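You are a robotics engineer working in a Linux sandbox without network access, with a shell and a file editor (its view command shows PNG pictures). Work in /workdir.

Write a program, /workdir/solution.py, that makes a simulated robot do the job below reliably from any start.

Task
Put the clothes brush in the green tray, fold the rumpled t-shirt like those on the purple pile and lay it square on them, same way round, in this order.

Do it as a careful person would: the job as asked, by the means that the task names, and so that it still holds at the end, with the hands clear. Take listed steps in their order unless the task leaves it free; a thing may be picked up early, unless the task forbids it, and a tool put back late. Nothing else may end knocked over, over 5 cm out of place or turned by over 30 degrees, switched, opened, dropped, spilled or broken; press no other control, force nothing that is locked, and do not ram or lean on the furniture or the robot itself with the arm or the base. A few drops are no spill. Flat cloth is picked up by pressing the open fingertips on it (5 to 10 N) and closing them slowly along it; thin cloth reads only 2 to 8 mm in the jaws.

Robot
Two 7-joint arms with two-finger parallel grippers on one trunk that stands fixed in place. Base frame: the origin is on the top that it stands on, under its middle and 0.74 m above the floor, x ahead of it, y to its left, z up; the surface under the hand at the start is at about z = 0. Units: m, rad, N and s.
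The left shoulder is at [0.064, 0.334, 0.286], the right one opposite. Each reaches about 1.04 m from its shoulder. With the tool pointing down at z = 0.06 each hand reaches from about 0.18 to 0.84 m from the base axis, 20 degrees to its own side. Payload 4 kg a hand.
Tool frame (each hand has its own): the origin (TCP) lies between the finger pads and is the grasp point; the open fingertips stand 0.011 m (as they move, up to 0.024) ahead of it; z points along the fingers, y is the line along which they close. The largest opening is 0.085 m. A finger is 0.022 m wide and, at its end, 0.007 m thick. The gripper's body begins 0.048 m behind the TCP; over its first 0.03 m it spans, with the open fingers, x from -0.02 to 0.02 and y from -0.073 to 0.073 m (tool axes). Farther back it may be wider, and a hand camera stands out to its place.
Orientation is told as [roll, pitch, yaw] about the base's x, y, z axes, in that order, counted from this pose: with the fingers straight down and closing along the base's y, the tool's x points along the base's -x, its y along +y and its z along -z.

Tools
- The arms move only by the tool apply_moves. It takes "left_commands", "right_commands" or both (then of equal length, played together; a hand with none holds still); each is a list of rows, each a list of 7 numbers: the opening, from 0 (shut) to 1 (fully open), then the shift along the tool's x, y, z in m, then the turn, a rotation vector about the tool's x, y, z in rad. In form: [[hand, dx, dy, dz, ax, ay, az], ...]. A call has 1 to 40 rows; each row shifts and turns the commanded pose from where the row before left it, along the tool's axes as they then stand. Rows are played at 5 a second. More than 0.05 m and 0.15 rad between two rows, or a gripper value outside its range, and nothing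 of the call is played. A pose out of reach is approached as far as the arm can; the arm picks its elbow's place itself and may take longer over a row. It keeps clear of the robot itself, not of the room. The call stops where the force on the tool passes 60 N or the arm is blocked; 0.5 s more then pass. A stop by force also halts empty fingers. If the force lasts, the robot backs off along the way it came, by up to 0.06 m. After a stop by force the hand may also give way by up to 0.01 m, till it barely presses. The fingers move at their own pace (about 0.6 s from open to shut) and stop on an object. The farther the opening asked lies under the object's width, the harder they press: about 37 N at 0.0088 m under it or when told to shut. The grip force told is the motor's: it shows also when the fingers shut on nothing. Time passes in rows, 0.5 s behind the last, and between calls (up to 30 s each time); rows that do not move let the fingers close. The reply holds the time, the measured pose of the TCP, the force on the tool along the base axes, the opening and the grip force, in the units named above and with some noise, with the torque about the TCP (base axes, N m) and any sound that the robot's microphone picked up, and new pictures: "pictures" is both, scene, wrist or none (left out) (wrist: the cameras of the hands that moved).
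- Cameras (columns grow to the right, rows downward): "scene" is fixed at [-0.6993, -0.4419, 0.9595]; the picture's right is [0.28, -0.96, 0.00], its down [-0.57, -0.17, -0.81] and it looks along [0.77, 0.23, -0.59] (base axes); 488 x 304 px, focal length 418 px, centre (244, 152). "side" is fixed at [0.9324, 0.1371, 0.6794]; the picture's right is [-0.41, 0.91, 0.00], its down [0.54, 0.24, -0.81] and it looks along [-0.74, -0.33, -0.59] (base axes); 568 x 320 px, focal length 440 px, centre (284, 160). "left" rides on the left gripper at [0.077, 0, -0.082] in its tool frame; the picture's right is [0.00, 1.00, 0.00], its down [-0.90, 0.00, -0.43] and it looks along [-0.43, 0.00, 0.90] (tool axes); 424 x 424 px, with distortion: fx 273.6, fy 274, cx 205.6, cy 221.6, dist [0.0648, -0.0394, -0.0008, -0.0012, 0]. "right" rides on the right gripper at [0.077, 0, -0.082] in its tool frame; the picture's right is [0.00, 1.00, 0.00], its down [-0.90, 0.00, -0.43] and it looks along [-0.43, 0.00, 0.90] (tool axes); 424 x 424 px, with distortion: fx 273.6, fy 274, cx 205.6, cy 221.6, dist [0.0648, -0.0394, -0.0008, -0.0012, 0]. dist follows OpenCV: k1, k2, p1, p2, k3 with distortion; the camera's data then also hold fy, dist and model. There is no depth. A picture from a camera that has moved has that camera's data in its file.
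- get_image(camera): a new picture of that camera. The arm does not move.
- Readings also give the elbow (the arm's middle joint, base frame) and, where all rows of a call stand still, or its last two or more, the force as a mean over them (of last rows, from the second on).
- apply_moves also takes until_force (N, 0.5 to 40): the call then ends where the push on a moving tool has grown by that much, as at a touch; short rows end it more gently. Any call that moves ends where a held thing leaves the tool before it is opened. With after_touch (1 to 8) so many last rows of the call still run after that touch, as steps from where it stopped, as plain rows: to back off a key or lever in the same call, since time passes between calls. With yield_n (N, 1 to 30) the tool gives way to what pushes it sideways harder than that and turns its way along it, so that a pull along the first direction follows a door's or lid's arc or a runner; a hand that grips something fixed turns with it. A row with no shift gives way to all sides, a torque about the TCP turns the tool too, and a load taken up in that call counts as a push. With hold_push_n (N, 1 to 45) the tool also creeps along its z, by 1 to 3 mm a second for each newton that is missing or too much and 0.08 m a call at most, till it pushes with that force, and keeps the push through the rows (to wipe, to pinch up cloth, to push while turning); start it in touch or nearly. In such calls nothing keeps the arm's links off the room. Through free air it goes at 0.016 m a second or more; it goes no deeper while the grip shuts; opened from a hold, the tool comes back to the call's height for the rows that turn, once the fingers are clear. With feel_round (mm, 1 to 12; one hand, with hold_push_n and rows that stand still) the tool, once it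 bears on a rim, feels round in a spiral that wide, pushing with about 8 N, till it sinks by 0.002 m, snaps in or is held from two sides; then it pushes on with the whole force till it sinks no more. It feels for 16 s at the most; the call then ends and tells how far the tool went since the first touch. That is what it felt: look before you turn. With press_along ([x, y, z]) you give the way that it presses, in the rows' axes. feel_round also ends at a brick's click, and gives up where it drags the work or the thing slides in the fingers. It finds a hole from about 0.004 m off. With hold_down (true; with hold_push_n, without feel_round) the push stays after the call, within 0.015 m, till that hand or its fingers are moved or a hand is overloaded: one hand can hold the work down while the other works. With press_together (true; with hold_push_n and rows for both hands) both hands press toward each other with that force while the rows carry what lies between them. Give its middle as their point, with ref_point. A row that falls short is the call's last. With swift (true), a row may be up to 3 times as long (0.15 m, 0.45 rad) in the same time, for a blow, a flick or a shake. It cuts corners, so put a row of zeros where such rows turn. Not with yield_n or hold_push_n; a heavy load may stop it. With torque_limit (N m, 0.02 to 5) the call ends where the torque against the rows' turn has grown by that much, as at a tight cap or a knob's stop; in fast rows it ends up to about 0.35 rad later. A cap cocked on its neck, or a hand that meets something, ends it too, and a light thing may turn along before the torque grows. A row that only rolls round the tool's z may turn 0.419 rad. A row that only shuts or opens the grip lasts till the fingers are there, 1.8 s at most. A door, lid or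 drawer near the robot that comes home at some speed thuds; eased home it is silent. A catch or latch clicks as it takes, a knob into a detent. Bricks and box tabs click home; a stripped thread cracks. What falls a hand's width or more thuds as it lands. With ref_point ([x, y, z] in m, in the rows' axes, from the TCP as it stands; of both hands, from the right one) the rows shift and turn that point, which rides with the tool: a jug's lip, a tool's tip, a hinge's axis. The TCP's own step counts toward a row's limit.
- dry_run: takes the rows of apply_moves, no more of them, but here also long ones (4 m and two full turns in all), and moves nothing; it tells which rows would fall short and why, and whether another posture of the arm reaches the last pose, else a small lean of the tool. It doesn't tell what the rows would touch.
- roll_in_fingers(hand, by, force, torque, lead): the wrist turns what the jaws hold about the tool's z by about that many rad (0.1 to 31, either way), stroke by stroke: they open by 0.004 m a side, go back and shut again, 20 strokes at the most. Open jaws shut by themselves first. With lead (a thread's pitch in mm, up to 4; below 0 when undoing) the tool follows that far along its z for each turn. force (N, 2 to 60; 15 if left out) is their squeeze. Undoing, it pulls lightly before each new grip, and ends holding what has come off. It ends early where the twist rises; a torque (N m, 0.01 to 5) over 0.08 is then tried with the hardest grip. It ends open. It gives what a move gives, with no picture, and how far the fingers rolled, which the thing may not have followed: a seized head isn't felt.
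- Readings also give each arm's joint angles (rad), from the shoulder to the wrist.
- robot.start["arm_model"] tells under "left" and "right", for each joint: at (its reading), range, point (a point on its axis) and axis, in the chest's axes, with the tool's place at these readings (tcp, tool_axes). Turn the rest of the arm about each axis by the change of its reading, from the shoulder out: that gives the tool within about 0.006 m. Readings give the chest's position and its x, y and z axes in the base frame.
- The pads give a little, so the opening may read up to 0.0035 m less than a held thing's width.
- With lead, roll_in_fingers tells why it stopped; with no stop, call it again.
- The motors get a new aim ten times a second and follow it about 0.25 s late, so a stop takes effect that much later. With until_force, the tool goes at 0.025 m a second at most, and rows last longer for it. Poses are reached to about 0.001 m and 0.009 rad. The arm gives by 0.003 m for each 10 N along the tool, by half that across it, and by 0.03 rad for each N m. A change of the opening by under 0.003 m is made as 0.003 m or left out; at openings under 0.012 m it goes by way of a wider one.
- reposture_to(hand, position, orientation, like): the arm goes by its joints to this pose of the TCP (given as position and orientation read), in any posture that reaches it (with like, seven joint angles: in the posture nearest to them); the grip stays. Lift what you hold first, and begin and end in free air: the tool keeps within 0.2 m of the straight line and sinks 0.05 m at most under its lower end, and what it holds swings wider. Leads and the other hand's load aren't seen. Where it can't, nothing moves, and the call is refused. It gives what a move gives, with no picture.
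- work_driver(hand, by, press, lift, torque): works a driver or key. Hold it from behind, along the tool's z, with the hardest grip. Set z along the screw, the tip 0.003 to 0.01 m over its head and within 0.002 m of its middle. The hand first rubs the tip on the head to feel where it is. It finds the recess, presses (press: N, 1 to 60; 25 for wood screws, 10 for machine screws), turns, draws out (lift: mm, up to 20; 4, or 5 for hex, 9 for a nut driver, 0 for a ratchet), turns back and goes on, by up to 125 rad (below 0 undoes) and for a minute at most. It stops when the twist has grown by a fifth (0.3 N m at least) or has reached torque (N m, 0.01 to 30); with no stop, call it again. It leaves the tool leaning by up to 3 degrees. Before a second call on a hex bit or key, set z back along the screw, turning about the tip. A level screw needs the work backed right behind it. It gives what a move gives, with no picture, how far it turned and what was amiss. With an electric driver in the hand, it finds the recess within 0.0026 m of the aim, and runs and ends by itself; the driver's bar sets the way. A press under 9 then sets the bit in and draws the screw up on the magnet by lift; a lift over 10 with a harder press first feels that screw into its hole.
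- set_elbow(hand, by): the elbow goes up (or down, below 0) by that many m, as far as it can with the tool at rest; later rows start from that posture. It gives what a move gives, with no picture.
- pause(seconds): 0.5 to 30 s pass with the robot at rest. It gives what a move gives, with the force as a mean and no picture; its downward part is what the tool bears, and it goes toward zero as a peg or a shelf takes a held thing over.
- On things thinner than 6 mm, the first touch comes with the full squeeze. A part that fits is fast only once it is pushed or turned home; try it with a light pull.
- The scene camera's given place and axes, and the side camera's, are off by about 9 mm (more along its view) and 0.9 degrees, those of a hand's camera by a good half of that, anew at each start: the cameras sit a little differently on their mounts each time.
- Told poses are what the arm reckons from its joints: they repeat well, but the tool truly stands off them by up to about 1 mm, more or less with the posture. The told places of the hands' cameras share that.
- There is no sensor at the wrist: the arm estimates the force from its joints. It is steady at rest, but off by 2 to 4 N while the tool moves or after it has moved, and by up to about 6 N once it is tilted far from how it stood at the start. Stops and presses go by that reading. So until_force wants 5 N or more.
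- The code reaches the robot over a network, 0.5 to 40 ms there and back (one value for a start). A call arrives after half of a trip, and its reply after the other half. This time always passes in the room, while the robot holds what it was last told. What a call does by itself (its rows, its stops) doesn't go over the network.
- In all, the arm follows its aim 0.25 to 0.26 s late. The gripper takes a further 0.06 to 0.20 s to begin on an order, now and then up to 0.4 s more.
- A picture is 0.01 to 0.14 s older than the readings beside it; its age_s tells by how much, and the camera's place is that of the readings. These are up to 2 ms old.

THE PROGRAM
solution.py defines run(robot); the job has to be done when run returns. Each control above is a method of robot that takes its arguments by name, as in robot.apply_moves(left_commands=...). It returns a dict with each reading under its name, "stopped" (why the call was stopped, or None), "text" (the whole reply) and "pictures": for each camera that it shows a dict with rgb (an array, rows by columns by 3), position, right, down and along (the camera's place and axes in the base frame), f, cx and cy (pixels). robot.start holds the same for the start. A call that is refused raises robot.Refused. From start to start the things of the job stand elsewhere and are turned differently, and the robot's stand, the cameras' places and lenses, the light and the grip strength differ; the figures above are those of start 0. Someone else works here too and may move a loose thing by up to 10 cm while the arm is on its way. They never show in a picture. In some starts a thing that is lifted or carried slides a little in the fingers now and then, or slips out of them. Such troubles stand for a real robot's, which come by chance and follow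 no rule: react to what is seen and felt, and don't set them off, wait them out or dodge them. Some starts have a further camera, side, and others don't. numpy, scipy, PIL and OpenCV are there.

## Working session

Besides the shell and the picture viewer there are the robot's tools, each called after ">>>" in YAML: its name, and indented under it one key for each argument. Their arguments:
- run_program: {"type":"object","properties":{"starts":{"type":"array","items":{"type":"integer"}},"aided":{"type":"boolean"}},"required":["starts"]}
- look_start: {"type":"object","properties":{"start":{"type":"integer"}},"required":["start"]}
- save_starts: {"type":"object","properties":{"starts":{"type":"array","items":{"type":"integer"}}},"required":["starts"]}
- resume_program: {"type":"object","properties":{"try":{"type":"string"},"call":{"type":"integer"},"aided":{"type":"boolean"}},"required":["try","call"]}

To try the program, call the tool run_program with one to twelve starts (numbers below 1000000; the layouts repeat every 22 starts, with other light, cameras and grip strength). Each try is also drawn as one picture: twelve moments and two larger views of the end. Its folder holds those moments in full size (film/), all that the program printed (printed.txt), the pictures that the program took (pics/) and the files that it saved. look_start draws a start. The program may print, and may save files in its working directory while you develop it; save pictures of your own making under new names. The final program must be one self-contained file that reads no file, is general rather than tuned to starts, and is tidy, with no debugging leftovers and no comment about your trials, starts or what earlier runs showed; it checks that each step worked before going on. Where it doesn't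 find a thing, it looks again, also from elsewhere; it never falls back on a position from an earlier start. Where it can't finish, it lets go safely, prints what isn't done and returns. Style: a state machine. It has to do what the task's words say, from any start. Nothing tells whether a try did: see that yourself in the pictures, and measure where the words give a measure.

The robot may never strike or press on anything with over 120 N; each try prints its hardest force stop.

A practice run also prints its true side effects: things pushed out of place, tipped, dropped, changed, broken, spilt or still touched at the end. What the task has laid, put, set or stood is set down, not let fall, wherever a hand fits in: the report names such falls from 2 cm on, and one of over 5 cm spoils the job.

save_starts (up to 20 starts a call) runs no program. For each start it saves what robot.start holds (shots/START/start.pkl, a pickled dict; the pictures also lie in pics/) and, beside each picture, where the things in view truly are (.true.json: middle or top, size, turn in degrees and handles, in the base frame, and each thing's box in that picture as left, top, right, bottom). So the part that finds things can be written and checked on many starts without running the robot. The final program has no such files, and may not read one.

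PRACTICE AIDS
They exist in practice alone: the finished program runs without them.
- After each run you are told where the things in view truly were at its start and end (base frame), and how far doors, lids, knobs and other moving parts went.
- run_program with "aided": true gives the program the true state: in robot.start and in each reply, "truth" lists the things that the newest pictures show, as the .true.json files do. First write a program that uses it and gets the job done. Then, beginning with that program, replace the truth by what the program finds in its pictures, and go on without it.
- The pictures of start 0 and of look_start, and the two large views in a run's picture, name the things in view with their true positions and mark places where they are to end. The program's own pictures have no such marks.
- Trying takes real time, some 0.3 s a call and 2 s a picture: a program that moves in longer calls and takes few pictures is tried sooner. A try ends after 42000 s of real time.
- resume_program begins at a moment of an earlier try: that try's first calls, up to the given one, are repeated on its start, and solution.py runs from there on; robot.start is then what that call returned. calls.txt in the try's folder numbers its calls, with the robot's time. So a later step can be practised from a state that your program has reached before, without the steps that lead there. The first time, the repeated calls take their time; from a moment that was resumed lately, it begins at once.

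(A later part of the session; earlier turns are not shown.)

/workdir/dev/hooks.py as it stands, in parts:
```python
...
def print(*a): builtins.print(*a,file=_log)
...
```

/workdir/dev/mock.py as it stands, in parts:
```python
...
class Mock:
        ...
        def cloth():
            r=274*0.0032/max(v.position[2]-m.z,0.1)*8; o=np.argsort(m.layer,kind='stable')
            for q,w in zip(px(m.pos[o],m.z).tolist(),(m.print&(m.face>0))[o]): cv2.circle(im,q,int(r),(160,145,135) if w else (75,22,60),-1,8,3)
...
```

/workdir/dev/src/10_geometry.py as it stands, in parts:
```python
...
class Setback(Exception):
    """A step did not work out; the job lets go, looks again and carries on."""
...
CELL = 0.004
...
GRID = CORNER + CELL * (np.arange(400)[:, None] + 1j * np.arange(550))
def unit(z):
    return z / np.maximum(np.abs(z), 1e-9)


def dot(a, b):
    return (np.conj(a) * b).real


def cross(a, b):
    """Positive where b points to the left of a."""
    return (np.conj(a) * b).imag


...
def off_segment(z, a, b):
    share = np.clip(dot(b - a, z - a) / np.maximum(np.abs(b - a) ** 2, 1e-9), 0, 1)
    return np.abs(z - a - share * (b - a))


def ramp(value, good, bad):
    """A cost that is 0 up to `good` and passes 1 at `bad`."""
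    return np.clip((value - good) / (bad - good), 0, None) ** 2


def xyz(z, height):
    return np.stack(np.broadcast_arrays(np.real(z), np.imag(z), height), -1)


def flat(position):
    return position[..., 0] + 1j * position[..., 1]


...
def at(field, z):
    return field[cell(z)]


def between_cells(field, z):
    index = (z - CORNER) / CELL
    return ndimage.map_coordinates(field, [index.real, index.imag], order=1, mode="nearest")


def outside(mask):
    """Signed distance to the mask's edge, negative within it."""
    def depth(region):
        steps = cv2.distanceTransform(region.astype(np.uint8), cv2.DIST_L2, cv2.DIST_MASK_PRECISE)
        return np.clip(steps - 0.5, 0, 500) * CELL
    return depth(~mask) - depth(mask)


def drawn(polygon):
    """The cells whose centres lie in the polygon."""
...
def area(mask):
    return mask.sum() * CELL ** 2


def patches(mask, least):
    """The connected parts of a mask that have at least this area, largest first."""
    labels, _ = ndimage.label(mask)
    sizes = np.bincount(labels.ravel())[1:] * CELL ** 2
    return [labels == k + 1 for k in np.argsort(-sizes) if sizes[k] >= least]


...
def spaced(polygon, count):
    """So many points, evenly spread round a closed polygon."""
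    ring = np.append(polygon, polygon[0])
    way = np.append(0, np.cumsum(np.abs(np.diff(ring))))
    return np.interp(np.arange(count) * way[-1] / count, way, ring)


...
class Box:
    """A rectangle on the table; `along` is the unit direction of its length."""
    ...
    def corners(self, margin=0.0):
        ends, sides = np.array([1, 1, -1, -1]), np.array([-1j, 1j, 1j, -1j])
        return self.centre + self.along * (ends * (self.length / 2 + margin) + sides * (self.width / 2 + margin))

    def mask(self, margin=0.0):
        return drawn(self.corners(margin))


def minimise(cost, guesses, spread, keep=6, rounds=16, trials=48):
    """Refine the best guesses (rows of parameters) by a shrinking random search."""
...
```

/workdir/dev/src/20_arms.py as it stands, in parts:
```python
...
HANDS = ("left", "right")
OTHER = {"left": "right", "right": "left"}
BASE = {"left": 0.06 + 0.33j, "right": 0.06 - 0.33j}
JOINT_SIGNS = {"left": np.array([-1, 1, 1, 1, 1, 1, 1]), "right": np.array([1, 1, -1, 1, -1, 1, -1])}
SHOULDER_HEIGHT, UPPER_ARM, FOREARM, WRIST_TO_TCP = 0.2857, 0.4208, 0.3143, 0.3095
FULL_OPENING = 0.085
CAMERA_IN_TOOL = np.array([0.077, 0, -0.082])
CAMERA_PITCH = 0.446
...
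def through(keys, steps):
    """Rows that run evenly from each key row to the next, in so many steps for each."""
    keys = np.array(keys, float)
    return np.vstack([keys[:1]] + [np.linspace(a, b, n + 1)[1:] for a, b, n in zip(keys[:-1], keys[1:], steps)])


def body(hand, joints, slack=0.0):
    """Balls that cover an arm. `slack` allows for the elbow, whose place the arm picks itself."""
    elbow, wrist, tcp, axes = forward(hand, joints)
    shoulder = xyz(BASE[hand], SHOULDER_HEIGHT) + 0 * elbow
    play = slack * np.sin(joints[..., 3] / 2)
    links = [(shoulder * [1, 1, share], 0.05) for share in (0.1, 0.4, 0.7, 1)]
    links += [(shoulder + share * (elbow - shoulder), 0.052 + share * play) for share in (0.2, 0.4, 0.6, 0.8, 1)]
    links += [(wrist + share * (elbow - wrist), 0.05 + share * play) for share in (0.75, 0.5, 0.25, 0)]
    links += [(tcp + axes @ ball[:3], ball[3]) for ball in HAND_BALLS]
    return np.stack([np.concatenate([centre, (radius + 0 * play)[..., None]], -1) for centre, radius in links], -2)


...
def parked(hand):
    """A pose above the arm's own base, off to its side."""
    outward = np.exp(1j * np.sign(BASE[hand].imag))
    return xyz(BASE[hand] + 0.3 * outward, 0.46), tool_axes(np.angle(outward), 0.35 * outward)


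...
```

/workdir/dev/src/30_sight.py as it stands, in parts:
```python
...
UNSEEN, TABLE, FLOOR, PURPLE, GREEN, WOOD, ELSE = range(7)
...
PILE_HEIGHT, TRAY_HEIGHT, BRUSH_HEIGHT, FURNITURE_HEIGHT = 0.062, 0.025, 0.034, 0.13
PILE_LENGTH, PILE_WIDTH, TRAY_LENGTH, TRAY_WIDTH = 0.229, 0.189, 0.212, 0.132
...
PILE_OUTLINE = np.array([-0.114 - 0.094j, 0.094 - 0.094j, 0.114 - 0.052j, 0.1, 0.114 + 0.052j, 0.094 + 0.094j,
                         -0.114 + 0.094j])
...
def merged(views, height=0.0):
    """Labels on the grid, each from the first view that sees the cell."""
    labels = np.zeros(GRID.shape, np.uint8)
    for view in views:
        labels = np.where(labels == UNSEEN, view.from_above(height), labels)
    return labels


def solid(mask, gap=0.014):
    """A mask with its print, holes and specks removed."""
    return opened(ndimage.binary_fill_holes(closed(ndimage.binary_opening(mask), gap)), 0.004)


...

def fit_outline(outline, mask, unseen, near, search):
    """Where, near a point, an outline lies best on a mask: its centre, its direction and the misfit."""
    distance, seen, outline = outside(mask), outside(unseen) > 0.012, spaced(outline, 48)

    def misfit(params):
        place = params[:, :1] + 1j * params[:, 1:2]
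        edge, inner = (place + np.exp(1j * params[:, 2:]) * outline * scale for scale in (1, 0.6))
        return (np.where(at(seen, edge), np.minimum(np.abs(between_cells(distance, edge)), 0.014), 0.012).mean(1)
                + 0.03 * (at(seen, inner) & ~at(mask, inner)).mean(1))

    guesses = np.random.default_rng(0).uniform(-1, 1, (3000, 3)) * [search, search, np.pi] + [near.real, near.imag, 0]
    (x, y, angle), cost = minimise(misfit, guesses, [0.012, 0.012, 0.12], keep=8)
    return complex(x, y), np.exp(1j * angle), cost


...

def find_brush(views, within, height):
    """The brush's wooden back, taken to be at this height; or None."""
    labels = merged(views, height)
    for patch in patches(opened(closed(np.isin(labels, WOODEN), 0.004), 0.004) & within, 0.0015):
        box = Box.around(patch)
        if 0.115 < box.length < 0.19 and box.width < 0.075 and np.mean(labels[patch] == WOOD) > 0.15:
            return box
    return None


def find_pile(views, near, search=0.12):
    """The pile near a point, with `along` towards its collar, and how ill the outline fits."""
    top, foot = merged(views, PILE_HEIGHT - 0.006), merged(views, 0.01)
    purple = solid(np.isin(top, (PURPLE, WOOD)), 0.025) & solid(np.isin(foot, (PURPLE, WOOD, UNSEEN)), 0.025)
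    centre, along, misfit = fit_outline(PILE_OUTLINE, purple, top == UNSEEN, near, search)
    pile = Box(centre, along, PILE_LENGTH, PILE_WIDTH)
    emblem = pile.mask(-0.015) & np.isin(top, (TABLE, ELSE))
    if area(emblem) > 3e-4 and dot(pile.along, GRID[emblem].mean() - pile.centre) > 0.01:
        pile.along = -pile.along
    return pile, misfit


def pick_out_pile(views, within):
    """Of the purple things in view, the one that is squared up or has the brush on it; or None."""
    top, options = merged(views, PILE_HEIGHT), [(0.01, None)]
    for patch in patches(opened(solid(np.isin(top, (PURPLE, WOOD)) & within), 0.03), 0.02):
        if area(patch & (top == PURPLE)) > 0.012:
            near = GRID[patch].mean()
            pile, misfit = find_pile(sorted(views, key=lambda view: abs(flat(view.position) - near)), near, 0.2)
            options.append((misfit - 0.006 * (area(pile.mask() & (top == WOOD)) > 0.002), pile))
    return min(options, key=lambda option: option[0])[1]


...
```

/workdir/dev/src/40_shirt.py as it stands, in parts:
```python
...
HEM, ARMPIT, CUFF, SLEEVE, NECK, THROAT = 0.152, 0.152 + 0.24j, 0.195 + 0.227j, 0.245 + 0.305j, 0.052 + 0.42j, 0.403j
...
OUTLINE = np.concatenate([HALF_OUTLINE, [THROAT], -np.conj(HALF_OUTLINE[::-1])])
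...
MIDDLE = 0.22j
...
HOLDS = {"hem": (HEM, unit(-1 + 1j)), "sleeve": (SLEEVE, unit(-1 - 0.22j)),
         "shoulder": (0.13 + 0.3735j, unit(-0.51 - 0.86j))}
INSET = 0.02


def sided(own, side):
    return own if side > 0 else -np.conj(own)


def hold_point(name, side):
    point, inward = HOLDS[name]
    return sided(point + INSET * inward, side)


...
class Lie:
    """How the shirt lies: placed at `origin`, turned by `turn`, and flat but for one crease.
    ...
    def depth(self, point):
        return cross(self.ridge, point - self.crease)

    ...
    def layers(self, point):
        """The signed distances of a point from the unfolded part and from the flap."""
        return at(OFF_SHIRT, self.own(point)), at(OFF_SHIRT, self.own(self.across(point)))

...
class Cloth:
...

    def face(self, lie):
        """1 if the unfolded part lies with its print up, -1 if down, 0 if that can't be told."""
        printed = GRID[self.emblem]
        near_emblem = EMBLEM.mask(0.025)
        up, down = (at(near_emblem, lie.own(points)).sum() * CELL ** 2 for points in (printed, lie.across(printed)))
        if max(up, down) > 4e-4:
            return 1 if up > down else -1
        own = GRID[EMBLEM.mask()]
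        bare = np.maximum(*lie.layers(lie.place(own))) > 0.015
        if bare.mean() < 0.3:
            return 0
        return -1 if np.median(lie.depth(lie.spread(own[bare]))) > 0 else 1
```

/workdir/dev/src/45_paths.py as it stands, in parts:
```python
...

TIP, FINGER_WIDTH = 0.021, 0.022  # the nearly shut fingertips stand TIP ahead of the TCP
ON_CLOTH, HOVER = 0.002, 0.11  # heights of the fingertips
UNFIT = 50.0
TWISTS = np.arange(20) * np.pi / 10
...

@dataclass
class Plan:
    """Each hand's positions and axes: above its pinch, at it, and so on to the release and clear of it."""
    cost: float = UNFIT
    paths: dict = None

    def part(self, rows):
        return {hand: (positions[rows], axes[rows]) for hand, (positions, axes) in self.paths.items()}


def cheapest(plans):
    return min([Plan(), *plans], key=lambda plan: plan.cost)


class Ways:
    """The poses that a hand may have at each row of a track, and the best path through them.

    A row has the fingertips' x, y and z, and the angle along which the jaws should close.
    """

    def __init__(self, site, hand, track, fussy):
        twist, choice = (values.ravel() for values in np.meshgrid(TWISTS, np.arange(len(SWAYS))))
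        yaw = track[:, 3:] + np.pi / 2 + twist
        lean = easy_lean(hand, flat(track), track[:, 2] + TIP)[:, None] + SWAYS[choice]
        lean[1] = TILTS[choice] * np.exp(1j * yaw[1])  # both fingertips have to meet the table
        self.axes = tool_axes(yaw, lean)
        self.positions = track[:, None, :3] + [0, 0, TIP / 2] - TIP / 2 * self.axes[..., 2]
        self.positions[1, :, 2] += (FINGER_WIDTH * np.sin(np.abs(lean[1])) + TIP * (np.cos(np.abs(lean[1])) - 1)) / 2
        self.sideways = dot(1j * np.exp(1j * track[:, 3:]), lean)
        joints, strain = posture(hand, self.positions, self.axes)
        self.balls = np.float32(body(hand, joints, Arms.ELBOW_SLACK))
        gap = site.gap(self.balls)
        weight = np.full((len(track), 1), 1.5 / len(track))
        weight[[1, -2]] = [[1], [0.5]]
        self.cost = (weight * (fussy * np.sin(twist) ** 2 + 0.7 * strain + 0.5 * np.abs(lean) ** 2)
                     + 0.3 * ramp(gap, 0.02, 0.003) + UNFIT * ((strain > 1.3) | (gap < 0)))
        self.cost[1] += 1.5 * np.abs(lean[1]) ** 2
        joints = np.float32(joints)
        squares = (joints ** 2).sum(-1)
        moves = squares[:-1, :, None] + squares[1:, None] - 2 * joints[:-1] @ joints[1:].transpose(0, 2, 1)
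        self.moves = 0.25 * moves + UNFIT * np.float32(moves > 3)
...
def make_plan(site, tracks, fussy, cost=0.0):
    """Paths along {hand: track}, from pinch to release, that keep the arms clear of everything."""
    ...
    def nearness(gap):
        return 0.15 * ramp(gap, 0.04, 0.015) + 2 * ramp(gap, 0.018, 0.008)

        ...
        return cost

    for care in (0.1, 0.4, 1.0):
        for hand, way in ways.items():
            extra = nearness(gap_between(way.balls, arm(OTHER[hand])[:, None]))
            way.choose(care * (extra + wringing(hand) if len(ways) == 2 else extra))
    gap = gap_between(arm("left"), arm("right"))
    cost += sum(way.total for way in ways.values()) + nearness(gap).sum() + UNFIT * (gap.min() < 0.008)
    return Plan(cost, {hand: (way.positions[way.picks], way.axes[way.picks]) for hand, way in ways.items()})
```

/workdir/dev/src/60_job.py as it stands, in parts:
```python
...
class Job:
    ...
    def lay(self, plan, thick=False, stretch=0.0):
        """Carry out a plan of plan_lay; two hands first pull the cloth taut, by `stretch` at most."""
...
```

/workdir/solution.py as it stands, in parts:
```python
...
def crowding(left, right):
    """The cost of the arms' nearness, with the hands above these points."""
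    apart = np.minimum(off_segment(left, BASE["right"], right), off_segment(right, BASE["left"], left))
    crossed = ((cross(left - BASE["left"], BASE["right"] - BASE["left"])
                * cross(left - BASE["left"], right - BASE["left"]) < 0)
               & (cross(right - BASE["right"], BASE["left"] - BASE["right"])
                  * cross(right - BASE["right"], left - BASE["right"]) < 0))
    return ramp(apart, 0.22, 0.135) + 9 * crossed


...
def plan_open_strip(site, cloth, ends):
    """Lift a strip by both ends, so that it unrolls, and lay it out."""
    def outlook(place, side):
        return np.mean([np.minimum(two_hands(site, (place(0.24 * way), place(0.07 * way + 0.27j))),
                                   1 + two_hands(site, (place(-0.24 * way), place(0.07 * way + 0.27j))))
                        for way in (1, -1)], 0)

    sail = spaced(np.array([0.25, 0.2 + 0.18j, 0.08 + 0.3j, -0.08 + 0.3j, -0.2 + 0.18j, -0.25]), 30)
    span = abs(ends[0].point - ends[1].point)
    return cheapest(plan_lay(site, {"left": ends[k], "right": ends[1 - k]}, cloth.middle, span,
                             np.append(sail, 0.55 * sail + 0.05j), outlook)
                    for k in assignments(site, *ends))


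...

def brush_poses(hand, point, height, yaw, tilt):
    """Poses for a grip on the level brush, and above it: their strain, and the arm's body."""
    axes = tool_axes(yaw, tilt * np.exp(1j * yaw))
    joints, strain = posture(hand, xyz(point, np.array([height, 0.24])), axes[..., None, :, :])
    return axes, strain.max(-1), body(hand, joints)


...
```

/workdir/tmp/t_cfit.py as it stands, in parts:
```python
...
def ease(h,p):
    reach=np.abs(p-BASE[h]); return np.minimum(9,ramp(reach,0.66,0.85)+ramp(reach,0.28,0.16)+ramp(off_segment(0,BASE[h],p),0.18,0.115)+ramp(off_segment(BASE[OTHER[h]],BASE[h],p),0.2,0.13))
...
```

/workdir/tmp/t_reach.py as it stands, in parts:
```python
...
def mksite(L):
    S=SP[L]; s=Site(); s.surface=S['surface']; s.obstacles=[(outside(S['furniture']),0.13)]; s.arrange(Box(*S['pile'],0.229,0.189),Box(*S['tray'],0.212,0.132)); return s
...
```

```bash
cd /workdir && cp -r dev/src dev/src_old2 && python3 - <<'E'
import re
p='dev/src/45_paths.py'; s=open(p).read()
s=s.replace('''    """Each hand's positions and axes: above its pinch, at it, and so on to the release and clear of it."""
    cost: float = UNFIT
    paths: dict = None

    def part(self, rows):
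        return {hand: (positions[rows], axes[rows]) for hand, (positions, axes) in self.paths.items()}
''','''    """Each hand's positions and axes: above its pinch, at it, and so on to the release and clear of it."""
    cost: float = UNFIT
    paths: dict = None
    heading: complex = 0j  # the way that the cloth goes at the end
    lands: np.ndarray = None  # points where it will lie

    def part(self, rows):
        return {hand: (positions[rows], axes[rows]) for hand, (positions, axes) in self.paths.items()}

    def widened(self, by):
        """The same plan with the hands so much farther apart."""
        shift = xyz(unit(flat(self.paths["left"][0] - self.paths["right"][0])) * by / 2, 0)
        return replace(self, paths={hand: (positions + SIDE[hand] * shift, axes)
                                    for hand, (positions, axes) in self.paths.items()})
''')
s=s.replace('''    return Plan(cost, {hand: (way.positions[way.picks], way.axes[way.picks]) for hand, way in ways.items()})
''','''    return Plan(cost, {hand: (way.positions[way.picks], way.axes[way.picks]) for hand, way in ways.items()},
                unit(sum(flat(track[-1] - track[-2]) for track in tracks.values())))
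''')
s=s.replace('''TIP, FINGER_WIDTH = 0.021, 0.022  # the nearly shut fingertips stand TIP ahead of the TCP
''','''TIP, FINGER_WIDTH = 0.021, 0.022  # the nearly shut fingertips stand TIP ahead of the TCP
PINCH_OPENING = 0.04
''')
open(p,'w').write(s)
p='dev/src/20_arms.py'; s=open(p).read()
s=s.replace('''OTHER = {"left": "right", "right": "left"}
''','''OTHER = {"left": "right", "right": "left"}
SIDE = {"left": 1, "right": -1}
''').replace("outward = np.exp(1j * np.sign(BASE[hand].imag))","outward = np.exp(1j * SIDE[hand])")
open(p,'w').write(s)

p='dev/src/30_sight.py'; s=open(p).read()
a=s.index('def fit_outline'); b=s.index('def find_brush')
s=s[:a]+'''def fit_outline(outline, mask, unseen, near, search, along=0j):
    """Where, near a point, the points of an outline lie best on a mask's edge: centre, direction and misfit.

    If `along` is given, the direction is roughly that.
    """
    distance, seen = outside(mask), outside(unseen) > 0.012

    def misfit(params):
        place, turn = params[:, :1] + 1j * params[:, 1:2], np.exp(1j * params[:, 2:])
        edge, inner = (place + turn * outline * scale for scale in (1, 0.6))
        return (np.where(at(seen, edge), np.minimum(np.abs(between_cells(distance, edge)), 0.014), 0.012).mean(1)
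                + 0.03 * (at(seen, inner) & ~at(mask, inner)).mean(1)
                + 0.004 * abs(along) * ramp(np.abs(np.angle(turn[:, 0] * np.conj(along))), 0.6, 1.2))

    guesses = np.random.default_rng(0).uniform(-1, 1, (3000, 3)) * [search, search, np.pi] + [near.real, near.imag, 0]
    (x, y, angle), cost = minimise(misfit, guesses, [0.012, 0.012, 0.12], keep=8)
    return complex(x, y), np.exp(1j * angle), cost


def find_tray(views, within):
    """The green tray's rim, or None."""
    labels = merged(views, TRAY_HEIGHT - 0.004)
    rim = Box(0j, 1, TRAY_LENGTH, TRAY_WIDTH)
    for patch in patches(solid(labels == GREEN, 0.03) & within, 0.015):
        centre, along, misfit = fit_outline(spaced(rim.corners(), 48), patch, labels == UNSEEN, GRID[patch].mean(), 0.03)
        if misfit < 0.006:
            return replace(rim, centre=centre, along=along)
    return None


'''+s[b:]
a=s.index('def find_pile'); b=s.index('def pick_out_pile')
s=s[:a]+'''def print_on(pile, labels):
    """The middle of the print that shows on the pile, or None."""
    emblem = pile.mask(-0.018) & np.isin(labels, (TABLE, ELSE))
    return GRID[emblem].mean() if area(emblem) > 3e-4 else None


def find_pile(views, near, search=0.12):
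    """The pile near a point, with `along` towards its collar, and how ill the outline fits."""
    top, foot = merged(views, PILE_HEIGHT - 0.006), merged(views, 0.01)
    gap = 0.025 if area((top == WOOD) & (np.abs(GRID - near) < 0.12)) > 0.002 else 0.008
    purple = solid(np.isin(top, (PURPLE, WOOD)), gap) & solid(np.isin(foot, (PURPLE, WOOD, UNSEEN)), gap)
    outline = spaced(PILE_OUTLINE, 48)
    centre, along, misfit = fit_outline(outline, purple, top == UNSEEN, near, search)
    emblem = print_on(Box(centre, along, PILE_WIDTH, PILE_WIDTH), top)
    if emblem is not None and abs(centre - emblem) > 0.012:
        centre, along, misfit = fit_outline(outline, purple, top == UNSEEN, centre, 0.03, unit(centre - emblem))
    return Box(centre, along, PILE_LENGTH, PILE_WIDTH), misfit


'''+s[b:]
open(p,'w').write(s)

p='dev/src/40_shirt.py'; s=open(p).read()
s=s.replace('''INSET = 0.02

''','''INSET, EDGE_INSET = 0.023, 0.019  # of a pinch, from a corner and from an edge

''')
a=s.index('@dataclass\nclass Grip'); b=s.index('    def face(self, lie)')
s=s[:a]+'''@dataclass
class Grip:
    """A place to pinch, and the direction for the jaws to close in."""
    point: complex
    closing: complex


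class Cloth:
    """The shirt as seen from above: its silhouette, and what shows of its print."""

    def __init__(self, mask, emblem=None):
        self.mask, self.emblem, self.points = mask, emblem, GRID[mask]
        self.middle = self.points.mean()

    @staticmethod
    def extreme(points, outward):
        reach = dot(outward, points)
        return points[reach > reach.max() - 0.005].mean() + 0.003 * outward

    def edge(self, near, outward, breadth=FINGER_WIDTH):
        """Where a line through a point leaves the cloth."""
        offsets = (self.points - near) / outward
        offsets = offsets[(np.abs(offsets.real) < 0.06) & (np.abs(offsets.imag) < breadth / 2)]
        if not len(offsets):
            raise Setback("an edge of the shirt was not found")
        return near + outward * (offsets.real.max() + CELL / 2)

    def tip_grip(self, tip, inset=0.014):
        inward = unit(self.points[np.abs(self.points - tip) < 0.05].mean() - tip)
        return Grip(tip + inset * inward, 1j * inward)

    def tips(self):
        """The corners that stick out."""
        found = []
        for outward in np.exp(1j * np.arange(0, 2 * np.pi, 0.13)):
            tip = self.extreme(self.points, outward)
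            bulk = np.mean(at(self.mask, tip + 0.04 * np.exp(1j * np.arange(0, 2 * np.pi, 0.1))))
            found.append((bulk, tip))
        tips = []
        for bulk, tip in sorted(found, key=lambda entry: entry[0]):
            if (bulk < 0.42 or len(tips) < 2) and at(self.mask, self.tip_grip(tip, 0.012).point) \\
                    and all(abs(tip - other) > 0.05 for other in tips):
                tips.append(tip)
        return tips

    def hold_grip(self, lie, hold, partner):
        """The grip on a named part, or None if the part is missing or shares its place with another."""
        own, inward = (sided(value, hold[1]) for value in HOLDS[hold[0]])
        point = complex(lie.place(own))
        outward, closing = (unit(point - complex(lie.place(own + 0.005 * way)))
                            for way in (inward, 1j * unit(hold_point(*partner) - hold_point(*hold))))
        near = self.points[np.abs(self.points - point) < 0.05]
        if len(near) < 30:
            return None
        if lie.depth(point) < 0.05:
            tip = self.extreme(near, lie.ridge * np.sign(dot(lie.ridge, point - self.middle)))
            return self.tip_grip(tip, 0.02) if abs(tip - point) < 0.042 and hold[0] != "shoulder" else None
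        if max(lie.layers(point - INSET * outward)) < 0.02:
            return None
        if hold[0] == "shoulder":
            near = near[np.abs(cross(outward, near - point)) < 0.012]
        tip = self.extreme(near, outward) if len(near) else np.inf
        return Grip(tip - INSET * outward, closing) if abs(tip - point) < 0.035 else None

    def sleeve_tip(self, lie, side):
        own = lie.own(self.points)
        return self.extreme(self.points[np.abs(own.imag - SLEEVE.imag) < 0.06], side * lie.turn)

    def side_grips(self, lie, side):
        """The points to take for folding one side over: by the hem, and on the sleeve."""
        outward, up = side * lie.turn, 1j * lie.turn
        hem = self.edge(self.edge(lie.spread(side * 0.11 + 0.02j), -up) + 0.02 * (up + outward), outward)
        sleeve = self.edge(self.sleeve_tip(lie, side) - 0.006 * up, outward, 0.012)
        return [hem - EDGE_INSET * outward, sleeve - INSET * outward]

    def end_grips(self, box):
        """The two corners of a folded shirt that are farthest from the collar."""
        offsets = (self.points - box.centre) / box.along
        across = offsets.imag[offsets.real < 0.06 - box.length / 2]
        return [self.edge(box.centre + box.along * (0.03 - box.length / 2 + 1j * place), -box.along)
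                + EDGE_INSET * box.along for place in (across.max() - 0.017, across.min() + 0.017)]

    def squared(self, along):
        """A folded shirt's box, with its axis near `along`, and how far its edges stray from straight lines."""
        for _ in range(3):
            offsets = (self.points - self.middle) / along
            start, end = np.quantile(offsets.real, [0.002, 0.998])
            places = np.linspace(start + 0.02, end - 0.035, 12)
            slices = [offsets.imag[np.abs(offsets.real - place) < 0.008] for place in places]
            right, left = np.array([(across.min(), across.max()) for across in slices]).T
            slope, shift = np.polyfit(places, (left + right) / 2, 1)
            box = Box(self.middle + along * ((start + end) / 2 * (1 + 1j * slope) + 1j * shift),
                      along * unit(1 + 1j * slope), end - start + CELL / 2, np.max(left - right))
            along = box.along
        return box, max(np.ptp(edge - np.polyval(np.polyfit(places, edge, 1), places)) for edge in (left, right))

    def flat_lie(self, lie):
        """The lie fitted to the body alone, if that is flat and the sleeves are out; else None."""
        trunk = spaced(OUTLINE, 100)
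        trunk = trunk[np.abs(trunk.real) < HEM + 0.001]
        centre, turn, _ = fit_outline(trunk - MIDDLE, self.mask, self.mask & False, lie.spread(MIDDLE), 0.02, lie.turn)
        lie = Lie(centre - turn * MIDDLE, turn)
        off, across = lie.off(GRID), np.abs(lie.own(GRID).real)
        missing = (outside(self.mask) > 0.004) & (off < -0.01) & (across < 0.125)
        sleeves = min(abs(lie.own(self.sleeve_tip(lie, side)).real) for side in (1, -1))
        return lie if area(missing) < 2e-4 and area(self.mask & (off > 0.025)) < 3e-4 and sleeves > 0.185 else None

'''+s[b:]
open(p,'w').write(s)
p='dev/src/45_paths.py'; s=open(p).read()
s=s.replace("TIP, FINGER_WIDTH = 0.021, 0.022  # the nearly shut fingertips stand TIP ahead of the TCP","TIP = 0.021  # the nearly shut fingertips stand so far ahead of the TCP")
open(p,'w').write(s)
p='dev/src/20_arms.py'; s=open(p).read()
s=s.replace("FULL_OPENING = 0.085\n","FULL_OPENING, FINGER_WIDTH = 0.085, 0.022\n")
open(p,'w').write(s)

old=open('dev/src/50_plans.py').read()
brush=old[old.index('def brush_poses'):]
open('dev/src/48_brush.py','w').write('# ----------------------------------------------------------------------------- planning for the brush\n\n'+brush)
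E
cat > dev/src/50_plans.py <<'E'
# ----------------------------------------------------------------------------- planning the folds

LAY_HEIGHT = 0.012  # of the fingertips, where they let go
CREASE = np.array([0.076, 0.085 + 0.4j])  # the side folds close in a little, so that the lower half stays hidden
CHEST = 0.224  # from the collar to the cross fold
OVERHANG = 0.045  # the folded shirt first hangs so far over the pile's edge, and is then drawn up


def either_way_round(site, tracks, fussy):
    return cheapest(make_plan(site, dict(zip(hands, tracks)), fussy) for hands in (HANDS, HANDS[::-1]))


def plan_fold(site, grips, crease, outward, end_height):
    """Turn two points over a crease, in low arches. The pinch and the bend use up some of the flap."""
    angle = np.linspace(0, np.pi, 11)
    share, tracks = (1 - np.cos(angle)) / 2, []
    for grip in grips:
        way = 2 * dot(outward, grip - crease) - PINCH_OPENING / 2 - 0.006
        height = ON_CLOTH + share * (end_height - ON_CLOTH) + min(0.35 * way, 0.2 * way + 0.015, 0.07) * np.sin(angle)
        tracks.append(np.column_stack([xyz(grip - outward * way * share, height), np.angle(outward) + 0 * angle]))
    return either_way_round(site, tracks, 6.0)


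def side_folded(lie, side):
    """The lie with one side folded over."""
    low, high = lie.spread(sided(CREASE, side))
    return replace(lie, crease=low, ridge=side * unit(high - low))


def plan_side_fold(site, cloth, lie, side):
    folded = side_folded(lie, side)
    return plan_fold(site, cloth.side_grips(lie, side), folded.crease, -1j * folded.ridge, LAY_HEIGHT)


def plan_cross_fold(site, cloth, strip):
    crease = strip.centre + strip.along * (strip.length / 2 - CHEST)
    return plan_fold(site, cloth.end_grips(strip), crease, -strip.along, LAY_HEIGHT + 0.006)


def plan_transfer(site, cloth, packet):
    """Hang the folded shirt from the corners of its fold, and draw it on to the pile with its print up."""
    pile, outward = site.pile, -packet.along
    offsets = (np.array(cloth.end_grips(packet)) - packet.centre) / outward
    lead = offsets.real.mean()
    start, end, hang = packet.centre + lead * outward, pile.centre - lead * pile.along, packet.length / 2 + lead
    top, brink, low = PILE_HEIGHT + hang + 0.03, PILE_HEIGHT + hang - OVERHANG, PILE_HEIGHT + 0.022
    # The place and the height of the hands, the share of the turn, the shirt's pitch in half turns, and its slack.
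    keys = [(start, 0.001, 0, 0, 0), (start - 0.3 * hang * outward, 0.6 * hang, 0, 0.35, 0.008),
            (start - 0.7 * hang * outward, top, 0, 0.5, 0.008), (end + (hang + 0.035) * pile.along, top, 1, 0.5, 0.008),
            (end + (hang + 0.035) * pile.along, brink + 0.005, 1, 0.5, 0.008),
            (end + (hang - 0.02) * pile.along, brink, 1, 0.5, 0.008),
            (end + OVERHANG * pile.along, low + 0.006, 1, 1, 0.008), (end, low, 1, 1, 0)]
    x, y, height, share, pitch, slack = through([(point.real, point.imag, *rest) for point, *rest in keys],
                                                [2, 2, 6, 1, 1, 3, 2]).T
    plans = []
    for sides in (offsets, offsets[::-1]):
        line = 1j * np.sign(sides[0].imag)
        angle = np.angle(outward) + share * (np.angle(line * pile.along / 1j) - np.angle(line * outward / 1j))
        tracks = {}
        for hand, offset in zip(HANDS, sides - lead):
            shift = offset.real * np.cos(np.pi * pitch) + 1j * (offset.imag - np.sign(offset.imag) * slack / 2)
            tracks[hand] = np.column_stack([xyz(x + 1j * y + shift * np.exp(1j * angle),
                                                height + offset.real * np.sin(np.pi * pitch)), angle])
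        plans.append(make_plan(site, tracks, 4.0))
    return cheapest(plans)


def rehearse(site, cloth, lie):
    """The cost of the hardest step in folding and stacking a shirt that lies flat."""
    length, up = NECK.imag, 1j * lie.turn
    strip = Box(lie.spread(0.5j * length), up, length, 2 * CREASE[0].real + 0.008)
    packet = Box(lie.spread(1j * (length - CHEST / 2)), up, CHEST, 2 * CREASE.real.mean() + 0.008)
    return max(plan_transfer(site, Cloth(packet.mask()), packet).cost,
               plan_cross_fold(site, Cloth(strip.mask()), strip).cost,
               *(plan_side_fold(site, cloth, lie, side).cost for side in (1, -1)))


# ----------------------------------------------------------------------------- planning where to lay the shirt

DRAG = 0.07  # cloth that is laid down is pulled this much farther, to smooth it
LIFT_ROWS = 5


def crowding(left, right):
    """The cost of the arms' nearness, with the hands above these points."""
    apart = np.minimum(off_segment(left, BASE["right"], right), off_segment(right, BASE["left"], left))
    crossed = ((cross(left - BASE["left"], BASE["right"] - BASE["left"])
                * cross(left - BASE["left"], right - BASE["left"]) < 0)
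               & (cross(right - BASE["right"], BASE["left"] - BASE["right"])
                  * cross(right - BASE["right"], left - BASE["right"]) < 0))
    return ramp(apart, 0.22, 0.135) + 9 * crossed


def elbowing(left, right):
    """The same for points so near each other that the tools have to lean apart."""
    middle = (left + right) / 2
    natural = unit(unit(BASE["left"] - middle) - unit(BASE["right"] - middle))
    reach = np.maximum(np.abs(left - BASE["left"]), np.abs(right - BASE["right"]))
    return ramp(reach, 0.6, 0.76) + ramp(dot(natural, unit(left - right)), 0.05, -0.35)


def two_hands(site, left, right, nearness=crowding):
    """A rough cost of the hands working at these points of the table."""
    return at(site.ease["left"], left) + at(site.ease["right"], right) + nearness(left, right)


def any_two_hands(site, *stops, nearness=crowding):
    """The same for pairs of points in turn, whichever hand takes which."""
    return np.min([np.max([two_hands(site, *pair[::way], nearness) for pair in stops], 0) for way in (1, -1)], 0)


def aloft(hand, point):
    reach = np.abs(point - BASE[hand])
    return (ramp(reach, 0.78, 0.93) + ramp(reach, 0.24, 0.13) + ramp(off_segment(0, BASE[hand], point), 0.2, 0.12)
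            + ramp(off_segment(BASE[OTHER[hand]], BASE[hand], point), 0.26, 0.16))


def folding_cost(site, spread):
    """A rough cost of folding and stacking a shirt whose own points `spread` takes to the table."""
    cost, pair, pile = 0.0, np.array([0.063, -0.063]), site.pile
    for side in (1, -1):
        taken = np.array([hold_point("hem", side), hold_point("sleeve", side)])
        cost += any_two_hands(site, spread(taken), spread(2 * side * CREASE.real - np.conj(taken)))
    cost += any_two_hands(site, spread(pair + 0.02j), spread(pair + 0.35j), nearness=elbowing)
    at_pile = np.array([max(elbowing(*(pile.centre + pile.along * (end + 1j * way * pair))) for end in (-0.09, 0.14))
                        for way in (1, -1)])
    return cost + np.min([two_hands(site, *spread(way * pair + 0.215j), elbowing) + extra
                          for way, extra in zip((1, -1), at_pile - at_pile.min())], 0)


class Lays:
    """The places where cloth that hangs from the hands could be laid, and what they cost.

    `shape` has points of the laid cloth: x from the right hand to the left one, y behind the hands.
    """

    def __init__(self, site, hands, span, shape):
        self.site, self.span, self.shape, self.top = site, span, shape, shape.imag.max() + 0.07
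        self.end, self.back, side = (values.ravel() for values in np.meshgrid(
            GRID[::4, ::4][site.room[::4, ::4] > 0.02], np.exp(1j * np.arange(40) * np.pi / 20), (1, -1)[:len(hands)]))
        self.line = self.back / (1j * side)
        self.cost = 0.6 * sum(at(site.ease[hand], self.place(SIDE[hand] * span / 2)) for hand in hands)
        self.keep(self.cost < 3)
        stops = [{hand: self.place(SIDE[hand] * span / 2 + 1j * behind) for hand in hands}
                 for behind in (0, self.top + DRAG)]
        self.cost += 0.6 * sum(aloft(hand, stops[1][hand]) for hand in hands)
        if len(hands) == 2:
            self.cost += 0.6 * sum(crowding(**stop) for stop in stops)
        self.keep(self.cost < 4)
        for shift, weight in ((0, 1.0), (1j * (DRAG - 0.02), 0.4)):
            cramped = np.minimum(ramp(at(site.room, self.place(shape + shift)), 0.035, 0.0), 12)
            self.cost += weight * (0.5 * cramped.max(0) + 3 * cramped.mean(0))
        self.keep(np.argsort(self.cost)[:8000])

    def keep(self, which):
        self.end, self.back, self.line, self.cost = (values[which] for values in
                                                     (self.end, self.back, self.line, self.cost))

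    def place(self, points):
        """Where each lay takes these points of the shape."""
        return self.end + np.multiply.outer(np.real(points), self.line) + np.multiply.outer(np.imag(points), self.back)

    def tracks(self, k, grips, middle):
        """Lift the cloth until it hangs, carry it over, and pull it down along the table."""
        points = [grip.point for grip in grips.values()]
        centre, first_line, back = np.mean(points), points[0] - points[-1], self.back[k]
        end, start, finish = self.end[k] + 0.015 * back, np.angle(first_line / 1j), np.angle(self.line[k] / 1j)
        keys = [(centre, ON_CLOTH, start, abs(first_line), 1), ((centre + middle) / 2, self.top, start, self.span, 0),
                (end + back * (self.top - LAY_HEIGHT + DRAG), self.top, finish, self.span, 0),
                (end + back * DRAG, LAY_HEIGHT + 0.012, finish, self.span, 0), (end, LAY_HEIGHT, finish, self.span, 0)]
        x, y, height, angle, width, twisted = through([(point.real, point.imag, *rest) for point, *rest in keys],
                                                      [LIFT_ROWS, 7, 6, 1]).T
        tracks = {}
        for hand, grip in grips.items():
            point = x + 1j * y + SIDE[hand] * 0.5j * width * np.exp(1j * angle)
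            closing = angle if len(grips) == 2 else np.unwrap(np.angle(point - BASE[hand]))
            twist = np.angle((grip.closing / np.exp(1j * closing[0])) ** 2) / 2
            tracks[hand] = np.column_stack([xyz(point, height), closing + twist * (twisted if len(grips) == 2 else 1)])
        return tracks

    def plan(self, grips, middle, outlook, tries=4):
        """The best plan from these grips, counting the cost of the work to come after each lay."""
        cost, best = self.cost + outlook, Plan()
        for _ in range(tries):
            if not len(cost) or cost.min() + 2 > best.cost:
                break
            k = cost.argmin()
            plan = make_plan(self.site, self.tracks(k, grips, middle), 0.5 * len(grips), cost[k])
            best = cheapest([best, replace(plan, lands=self.place(self.shape)[:, k])])
            cost[np.abs(self.end - self.end[k]) + 0.15 * (np.abs(self.back - self.back[k])
                                                          + np.abs(self.line - self.line[k])) < 0.12] = np.inf
        return best


def plan_draw_out(site, cloth, grips):
    """Lift the shirt by one of these (grip, cost) and lay it out as a strip."""
    strip = spaced(np.array([0, 0.08 + 0.2j, 0.06 + 0.38j, 0.52j, -0.06 + 0.38j, -0.08 + 0.2j]), 24)
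    best = Plan()
    for hand in HANDS:
        lays = Lays(site, [hand], 0.0, strip)
        outlook = np.mean([any_two_hands(site, lays.place(np.array([0.02j, end]))) for end in (0.42j, 0.5j)], 0)
        for grip, extra in sorted(grips, key=lambda entry: entry[1]):
            if at(site.ease[hand], grip.point) < 9 and extra + 1 < best.cost:
                best = cheapest([best, lays.plan({hand: grip}, cloth.middle, outlook + extra, tries=2)])
    return best


def plan_open_strip(site, cloth, ends):
    """Lift a strip by both ends, so that it unrolls, and lay it out."""
    sail = spaced(np.array([0.25, 0.2 + 0.18j, 0.08 + 0.3j, -0.08 + 0.3j, -0.2 + 0.18j, -0.25]), 30)
    lays = Lays(site, HANDS, abs(ends[0].point - ends[1].point) + 0.03, np.append(sail, 0.55 * sail + 0.05j))
    outlook = np.mean([np.minimum(*(extra + any_two_hands(site, lays.place(sided(np.array([end, 0.07 + 0.27j]), side)))
                                    for end, extra in ((0.24, 0), (-0.24, 1)))) for side in (1, -1)], 0)
    return cheapest(lays.plan(dict(zip(HANDS, grips)), cloth.middle, outlook) for grips in (ends, ends[::-1])
                    if two_hands(site, grips[0].point, grips[1].point) < 9)


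# The ways to hang the shirt: the left and the right hand's hold, and the cost of folding straight afterwards.
HANGS = {((left, side), (right, side if left != right else -side)): flaw for side in (1, -1)
         for left, right, flaw in (("hem", "sleeve", 0), ("sleeve", "hem", 0), ("hem", "hem", 0.7),
                                   ("shoulder", "shoulder", 5), ("sleeve", "sleeve", 99))}


class Spreading:
    """Looks several lays ahead, for one that leaves the shirt face down where it can be folded."""

    ONE_MORE = 3.0

    def __init__(self, site, shunned):
        self.site, self.lays, self.outlook = site, {}, {}
        retake, finish = {}, {}
        for hang, flaw in HANGS.items():
            spread = self.spreader(hang)
            retake[hang] = np.array([two_hands(site, *spread(np.array([hold_point(*hold) for hold in other])))
                                     for other in HANGS])
            middle, across, up = spread(MIDDLE + np.array([0, 0.01, 0.01j]))
            finish[hang] = flaw + folding_cost(site, spread) + 99 * (cross(across - middle, up - middle) < 0)
            for lie in shunned:
                finish[hang] += 20 * (np.abs(middle - lie.spread(MIDDLE))
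                                      + 0.15 * np.abs(unit(across - middle) - lie.turn) < 0.06)
        value = np.full(len(HANGS), 25.0)
        for _ in range(5):
            for k, hang in enumerate(HANGS):
                again = self.ONE_MORE + (retake[hang] + value[:, None]).min(0)
                self.outlook[hang] = np.minimum(again, 0.7 * finish[hang] + 0.3 * again)
                value[k] = (self.lays[self.kind(hang)].cost + self.outlook[hang]).min(initial=25.0)

    @staticmethod
    def kind(hang):
        return hang[0][0], hang[1][0]

    def spreader(self, hang):
        """The function that takes points of the face-down shirt to where each lay of this hang puts them."""
        left, right = (hold_point(*hold) for hold in hang)

        def hanging(own):
            point = (own - (left + right) / 2) / unit(left - right)
            return point.real + 1j * np.abs(point.imag)

        if self.kind(hang) not in self.lays:
            outline = spaced(OUTLINE, 36)
            shape = hanging(np.concatenate([OUTLINE, outline, MIDDLE + 0.55 * (outline[::2] - MIDDLE)]))
            self.lays[self.kind(hang)] = Lays(self.site, HANDS, abs(left - right), shape)
        return lambda own: self.lays[self.kind(hang)].place(hanging(own))

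    def plan(self, cloth, lie, recent):
        """The next hang and its plan; hangs like the `recent` ones are the less likely to help."""
        face, options, best = cloth.face(lie), [], (None, Plan())
        for hang in HANGS:
            grips = cloth.hold_grip(lie, *hang), cloth.hold_grip(lie, *hang[::-1])
            if all(grips):
                mirrored = tuple((name, -side) for name, side in hang)
                outlook = (((1 - face) * self.outlook[hang] + (1 + face) * self.outlook[mirrored]) / 2
                           + 0.8 * sum(set(self.kind(hang)) == set(self.kind(other)) for other in recent)
                           + 0.5 * two_hands(self.site, grips[0].point, grips[1].point))
                lays = self.lays[self.kind(hang)]
                options.append(((lays.cost + outlook).min(initial=UNFIT), hang, lays, grips, outlook))
        for estimate, hang, lays, grips, outlook in sorted(options, key=lambda option: option[0]):
            if estimate + 2 < best[1].cost:
                plan = lays.plan(dict(zip(HANDS, grips)), cloth.middle, outlook)
                best = (hang, plan) if plan.cost < best[1].cost else best
        return best


E
cat > tmp/t_strat.py <<'E'
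__name__='x'
exec(open('/workdir/tmp/t_reach.py').read())
for L in map(int,sys.argv[1:]):
    site=mksite(L); t=time.time(); S=Spreading(site,[]); t=time.time()-t; out=[]
    for hang in HANGS:
        lays=S.lays[S.kind(hang)]
        if not len(lays.cost): out.append('none'); continue
        c=lays.cost+S.outlook[hang]; k=c.argmin(); sp=S.spreader(hang); m,a,u=sp(MIDDLE+np.array([0,.01,.01j]))[:,k]; s='%s%s%+d %.1f'%(hang[0][0][:2],hang[1][0][:2],hang[0][1],c[k])
        fc=folding_cost(site,sp)[k]
        if cross(a-m,u-m)>0 and HANGS[hang]<9 and abs(S.outlook[hang][k]-0.7*(fc+HANGS[hang]))<0.3*(c[k]+6) and fc<9:
            turn=unit(a-m); lie=Lie(m-turn*MIDDLE,turn); cl=Cloth(drawn(lie.spread(OUTLINE)))
            s+='[lay %.1f f%.1f x%.1f]'%(lays.cost[k],fc,rehearse(site,cl,lie))
        out.append(s)
    print(L,'%.1fs'%t,' '.join(out),flush=True)
E
(python3 tmp/t_strat.py 0 1 2 3 4 5 6 7 8 9 10 > tmp/s1.txt 2>&1 &  python3 tmp/t_strat.py 11 12 13 14 15 16 17 18 19 20 21 > tmp/s2.txt 2>&1; wait); cat tmp/s1.txt tmp/s2.txt
```

```text
0 0.7s hesl+1 3.1[lay 1.1 f0.3 x3.0] slhe+1 5.0[lay 0.9 f2.3 x2.8] hehe+1 6.2[lay 1.6 f2.5 x3.2] shsh+1 5.5[lay 0.1 f0.2 x3.0] slsl+1 5.9 hesl-1 2.8[lay 0.8 f0.3 x2.1] slhe-1 4.3[lay 0.4 f2.4 x2.3] hehe-1 5.3[lay 1.2 f2.6 x1.9] shsh-1 5.9 slsl-1 5.8
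1 1.0s hesl+1 10.0[lay 3.8 f2.9 x6.1] slhe+1 6.2[lay 1.8 f1.9 x6.2] hehe+1 9.8 shsh+1 10.3[lay 2.3 f1.9 x6.3] slsl+1 10.3 hesl-1 10.0[lay 3.2 f3.9 x6.1] slhe-1 9.4[lay 4.6 f2.3 x6.6] hehe-1 9.7[lay 1.3 f6.6 x20.0] shsh-1 11.5 slsl-1 9.8
2 0.5s hesl+1 11.1[lay 3.0 f6.0 x16.3] slhe+1 8.3[lay 2.9 f2.3 x6.5] hehe+1 14.4 shsh+1 13.7 slsl+1 12.0 hesl-1 10.9[lay 2.9 f5.2 x11.1] slhe-1 9.3[lay 3.6 f2.6 x6.5] hehe-1 9.2[lay 3.0 f2.7 x6.8] shsh-1 13.3[lay 1.7 f6.0 x15.5] slsl-1 12.7
3 0.4s hesl+1 26.2 slhe+1 26.9 hehe+1 28.3 shsh+1 32.0 slsl+1 32.3 hesl-1 24.9 slhe-1 26.7 hehe-1 28.5 shsh-1 28.5 slsl-1 32.3
4 0.8s hesl+1 5.9[lay 1.3 f2.7 x3.3] slhe+1 4.3[lay 0.6 f2.1 x50.0] hehe+1 8.1 shsh+1 8.1[lay 0.7 f3.4 x18.4] slsl+1 7.6 hesl-1 6.3[lay 0.8 f3.8 x2.1] slhe-1 4.4[lay 0.9 f1.9 x4.1] hehe-1 4.8[lay 0.7 f2.1 x9.4] shsh-1 8.0 slsl-1 7.6
5 0.5s hesl+1 6.5[lay 2.6 f1.3 x6.0] slhe+1 10.1[lay 3.0 f4.7 x9.3] hehe+1 12.0 shsh+1 12.0 slsl+1 11.3 hesl-1 7.3[lay 3.5 f1.2 x1.7] slhe-1 9.0[lay 3.9 f3.0 x3.9] hehe-1 6.7[lay 2.4 f1.2 x3.1] shsh-1 11.2 slsl-1 10.5
6 0.6s hesl+1 17.0 slhe+1 12.8[lay 5.1 f3.9 x6.4] hehe+1 18.7 shsh+1 16.7[lay 4.3 f5.5 x9.2] slsl+1 17.3 hesl-1 13.1[lay 4.0 f5.7 x8.9] slhe-1 13.6[lay 6.3 f3.6 x10.0] hehe-1 12.2[lay 4.4 f3.4 x7.3] shsh-1 19.3 slsl-1 16.2
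7 0.5s hesl+1 9.5[lay 1.8 f6.1 x9.1] slhe+1 7.9[lay 2.3 f2.9 x9.8] hehe+1 13.3 shsh+1 13.0 slsl+1 11.6 hesl-1 11.0[lay 2.8 f5.8 x50.0] slhe-1 8.9[lay 3.3 f2.8 x9.8] hehe-1 8.3[lay 2.6 f2.3 x6.3] shsh-1 12.9[lay 1.4 f8.1 x4.1] slsl-1 11.8
8 0.5s hesl+1 5.4[lay 1.5 f1.7 x1.7] slhe+1 7.3[lay 1.4 f3.8 x50.0] hehe+1 10.8 shsh+1 9.3[lay 1.6 f1.6 x50.0] slsl+1 10.3 hesl-1 8.2[lay 4.4 f1.7 x1.7] slhe-1 7.0[lay 2.6 f2.2 x6.6] hehe-1 6.2[lay 1.9 f1.7 x1.8] shsh-1 9.2 slsl-1 9.0
9 0.5s hesl+1 8.3[lay 3.5 f2.2 x6.5] slhe+1 8.2[lay 1.7 f4.9 x11.0] hehe+1 11.2 shsh+1 11.0 slsl+1 9.9 hesl-1 10.6[lay 2.8 f5.5 x50.0] slhe-1 6.7[lay 2.3 f1.9 x6.2] hehe-1 7.1[lay 1.7 f2.5 x3.3] shsh-1 9.9[lay 2.0 f2.0 x6.0] slsl-1 10.5
10 1.1s hesl+1 5.0[lay 1.7 f1.3 x50.0] slhe+1 9.4[lay 3.1 f4.3 x50.0] hehe+1 9.0[lay 2.5 f4.1 x50.0] shsh+1 8.0[lay 1.2 f1.3 x50.0] slsl+1 8.4 hesl-1 4.6[lay 1.3 f1.3 x50.0] slhe-1 6.6[lay 1.0 f3.6 x50.0] hehe-1 8.1[lay 0.9 f5.5 x50.0] shsh-1 8.8 slsl-1 8.0
11 0.6s hesl+1 12.5 slhe+1 9.5[lay 2.8 f3.7 x10.5] hehe+1 14.8 shsh+1 14.6 slsl+1 13.3 hesl-1 14.7[lay 4.7 f7.4 x13.1] slhe-1 11.7[lay 3.8 f5.1 x50.0] hehe-1 9.2[lay 1.9 f4.0 x10.0] shsh-1 14.1 slsl-1 12.7
12 0.7s hesl+1 16.0 slhe+1 11.6[lay 5.1 f2.8 x6.5] hehe+1 17.1 shsh+1 16.6[lay 4.0 f5.7 x16.1] slsl+1 15.7 hesl-1 13.4[lay 3.3 f7.0 x15.3] slhe-1 14.6 hehe-1 11.2[lay 3.9 f3.5 x6.3] shsh-1 17.4 slsl-1 15.5
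13 0.7s hesl+1 8.7[lay 1.1 f6.2 x4.2] slhe+1 7.3[lay 2.2 f2.5 x6.9] hehe+1 11.7 shsh+1 12.0 slsl+1 10.8 hesl-1 11.1[lay 2.7 f6.9 x50.0] slhe-1 8.1[lay 2.8 f2.6 x6.8] hehe-1 7.2[lay 1.1 f3.3 x9.7] shsh-1 11.0 slsl-1 10.5
14 0.5s hesl+1 5.3[lay 1.7 f1.3 x1.9] slhe+1 11.2[lay 2.0 f7.3 x10.2] hehe+1 10.8 shsh+1 12.8[lay 2.1 f8.1 x5.9] slsl+1 12.0 hesl-1 10.4 slhe-1 10.0[lay 4.8 f3.1 x8.4] hehe-1 6.5[lay 2.5 f1.5 x1.8] shsh-1 10.2 slsl-1 9.1
15 0.6s hesl+1 4.9[lay 1.3 f1.6 x1.7] slhe+1 4.1[lay 0.9 f1.5 x50.0] hehe+1 7.8 shsh+1 7.8[lay 0.6 f4.8 x17.8] slsl+1 7.4 hesl-1 5.8[lay 0.7 f3.4 x2.2] slhe-1 4.2[lay 0.7 f2.1 x6.1] hehe-1 4.5[lay 0.6 f1.8 x6.4] shsh-1 7.7 slsl-1 7.3
16 0.6s hesl+1 2.7[lay 0.8 f0.2 x2.4] slhe+1 5.1[lay 1.2 f2.4 x5.7] hehe+1 5.9[lay 1.5 f2.6 x4.7] shsh+1 5.8[lay 0.3 f0.4 x2.3] slsl+1 5.7 hesl-1 2.6[lay 0.8 f0.1 x2.6] slhe-1 3.7[lay 0.3 f1.9 x4.7] hehe-1 5.7[lay 3.0 f0.8 x2.2] shsh-1 5.9 slsl-1 5.6
17 0.7s hesl+1 5.3[lay 1.6 f1.6 x1.5] slhe+1 8.4[lay 2.0 f4.9 x10.4] hehe+1 11.0 shsh+1 10.5 slsl+1 9.6 hesl-1 7.4[lay 3.7 f1.4 x2.1] slhe-1 6.4[lay 1.7 f2.6 x6.2] hehe-1 6.6[lay 2.2 f1.9 x3.2] shsh-1 9.2 slsl-1 8.8
18 0.9s hesl+1 2.5[lay 0.8 f0.1 x2.2] slhe+1 5.5[lay 2.1 f1.9 x2.4] hehe+1 6.4[lay 2.1 f2.3 x3.7] shsh+1 5.6[lay 0.3 f0.3 x2.5] slsl+1 5.6 hesl-1 3.2[lay 1.3 f0.3 x2.2] slhe-1 3.6[lay 0.7 f1.3 x2.3] hehe-1 6.0[lay 0.5 f6.9 x6.8] shsh-1 5.9 slsl-1 5.6
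19 0.6s hesl+1 11.5[lay 1.4 f8.1 x11.4] slhe+1 8.4[lay 1.9 f4.0 x9.6] hehe+1 13.6 shsh+1 11.8[lay 1.3 f4.4 x50.0] slsl+1 12.5 hesl-1 10.5[lay 4.9 f1.7 x2.7] slhe-1 9.6[lay 3.7 f3.1 x6.0] hehe-1 10.6[lay 1.0 f6.9 x50.0] shsh-1 12.6 slsl-1 11.8
20 0.7s hesl+1 3.6[lay 1.1 f0.7 x5.9] slhe+1 7.0[lay 1.8 f3.1 x50.0] hehe+1 7.9 shsh+1 6.9[lay 0.5 f1.2 x6.2] slsl+1 6.9 hesl-1 4.0[lay 1.5 f0.7 x6.0] slhe-1 5.6[lay 1.0 f2.7 x12.7] hehe-1 6.7[lay 1.1 f4.2 x7.2] shsh-1 7.4 slsl-1 7.2
21 0.5s hesl+1 7.8[lay 2.3 f2.8 x2.7] slhe+1 7.0[lay 1.0 f4.0 x50.0] hehe+1 10.6 shsh+1 11.0 slsl+1 10.1 hesl-1 8.4[lay 2.6 f3.1 x3.6] slhe-1 6.9[lay 1.9 f2.8 x4.7] hehe-1 7.0[lay 1.2 f3.3 x4.9] shsh-1 9.7[lay 1.2 f2.9 x4.6] slsl-1 10.2
```

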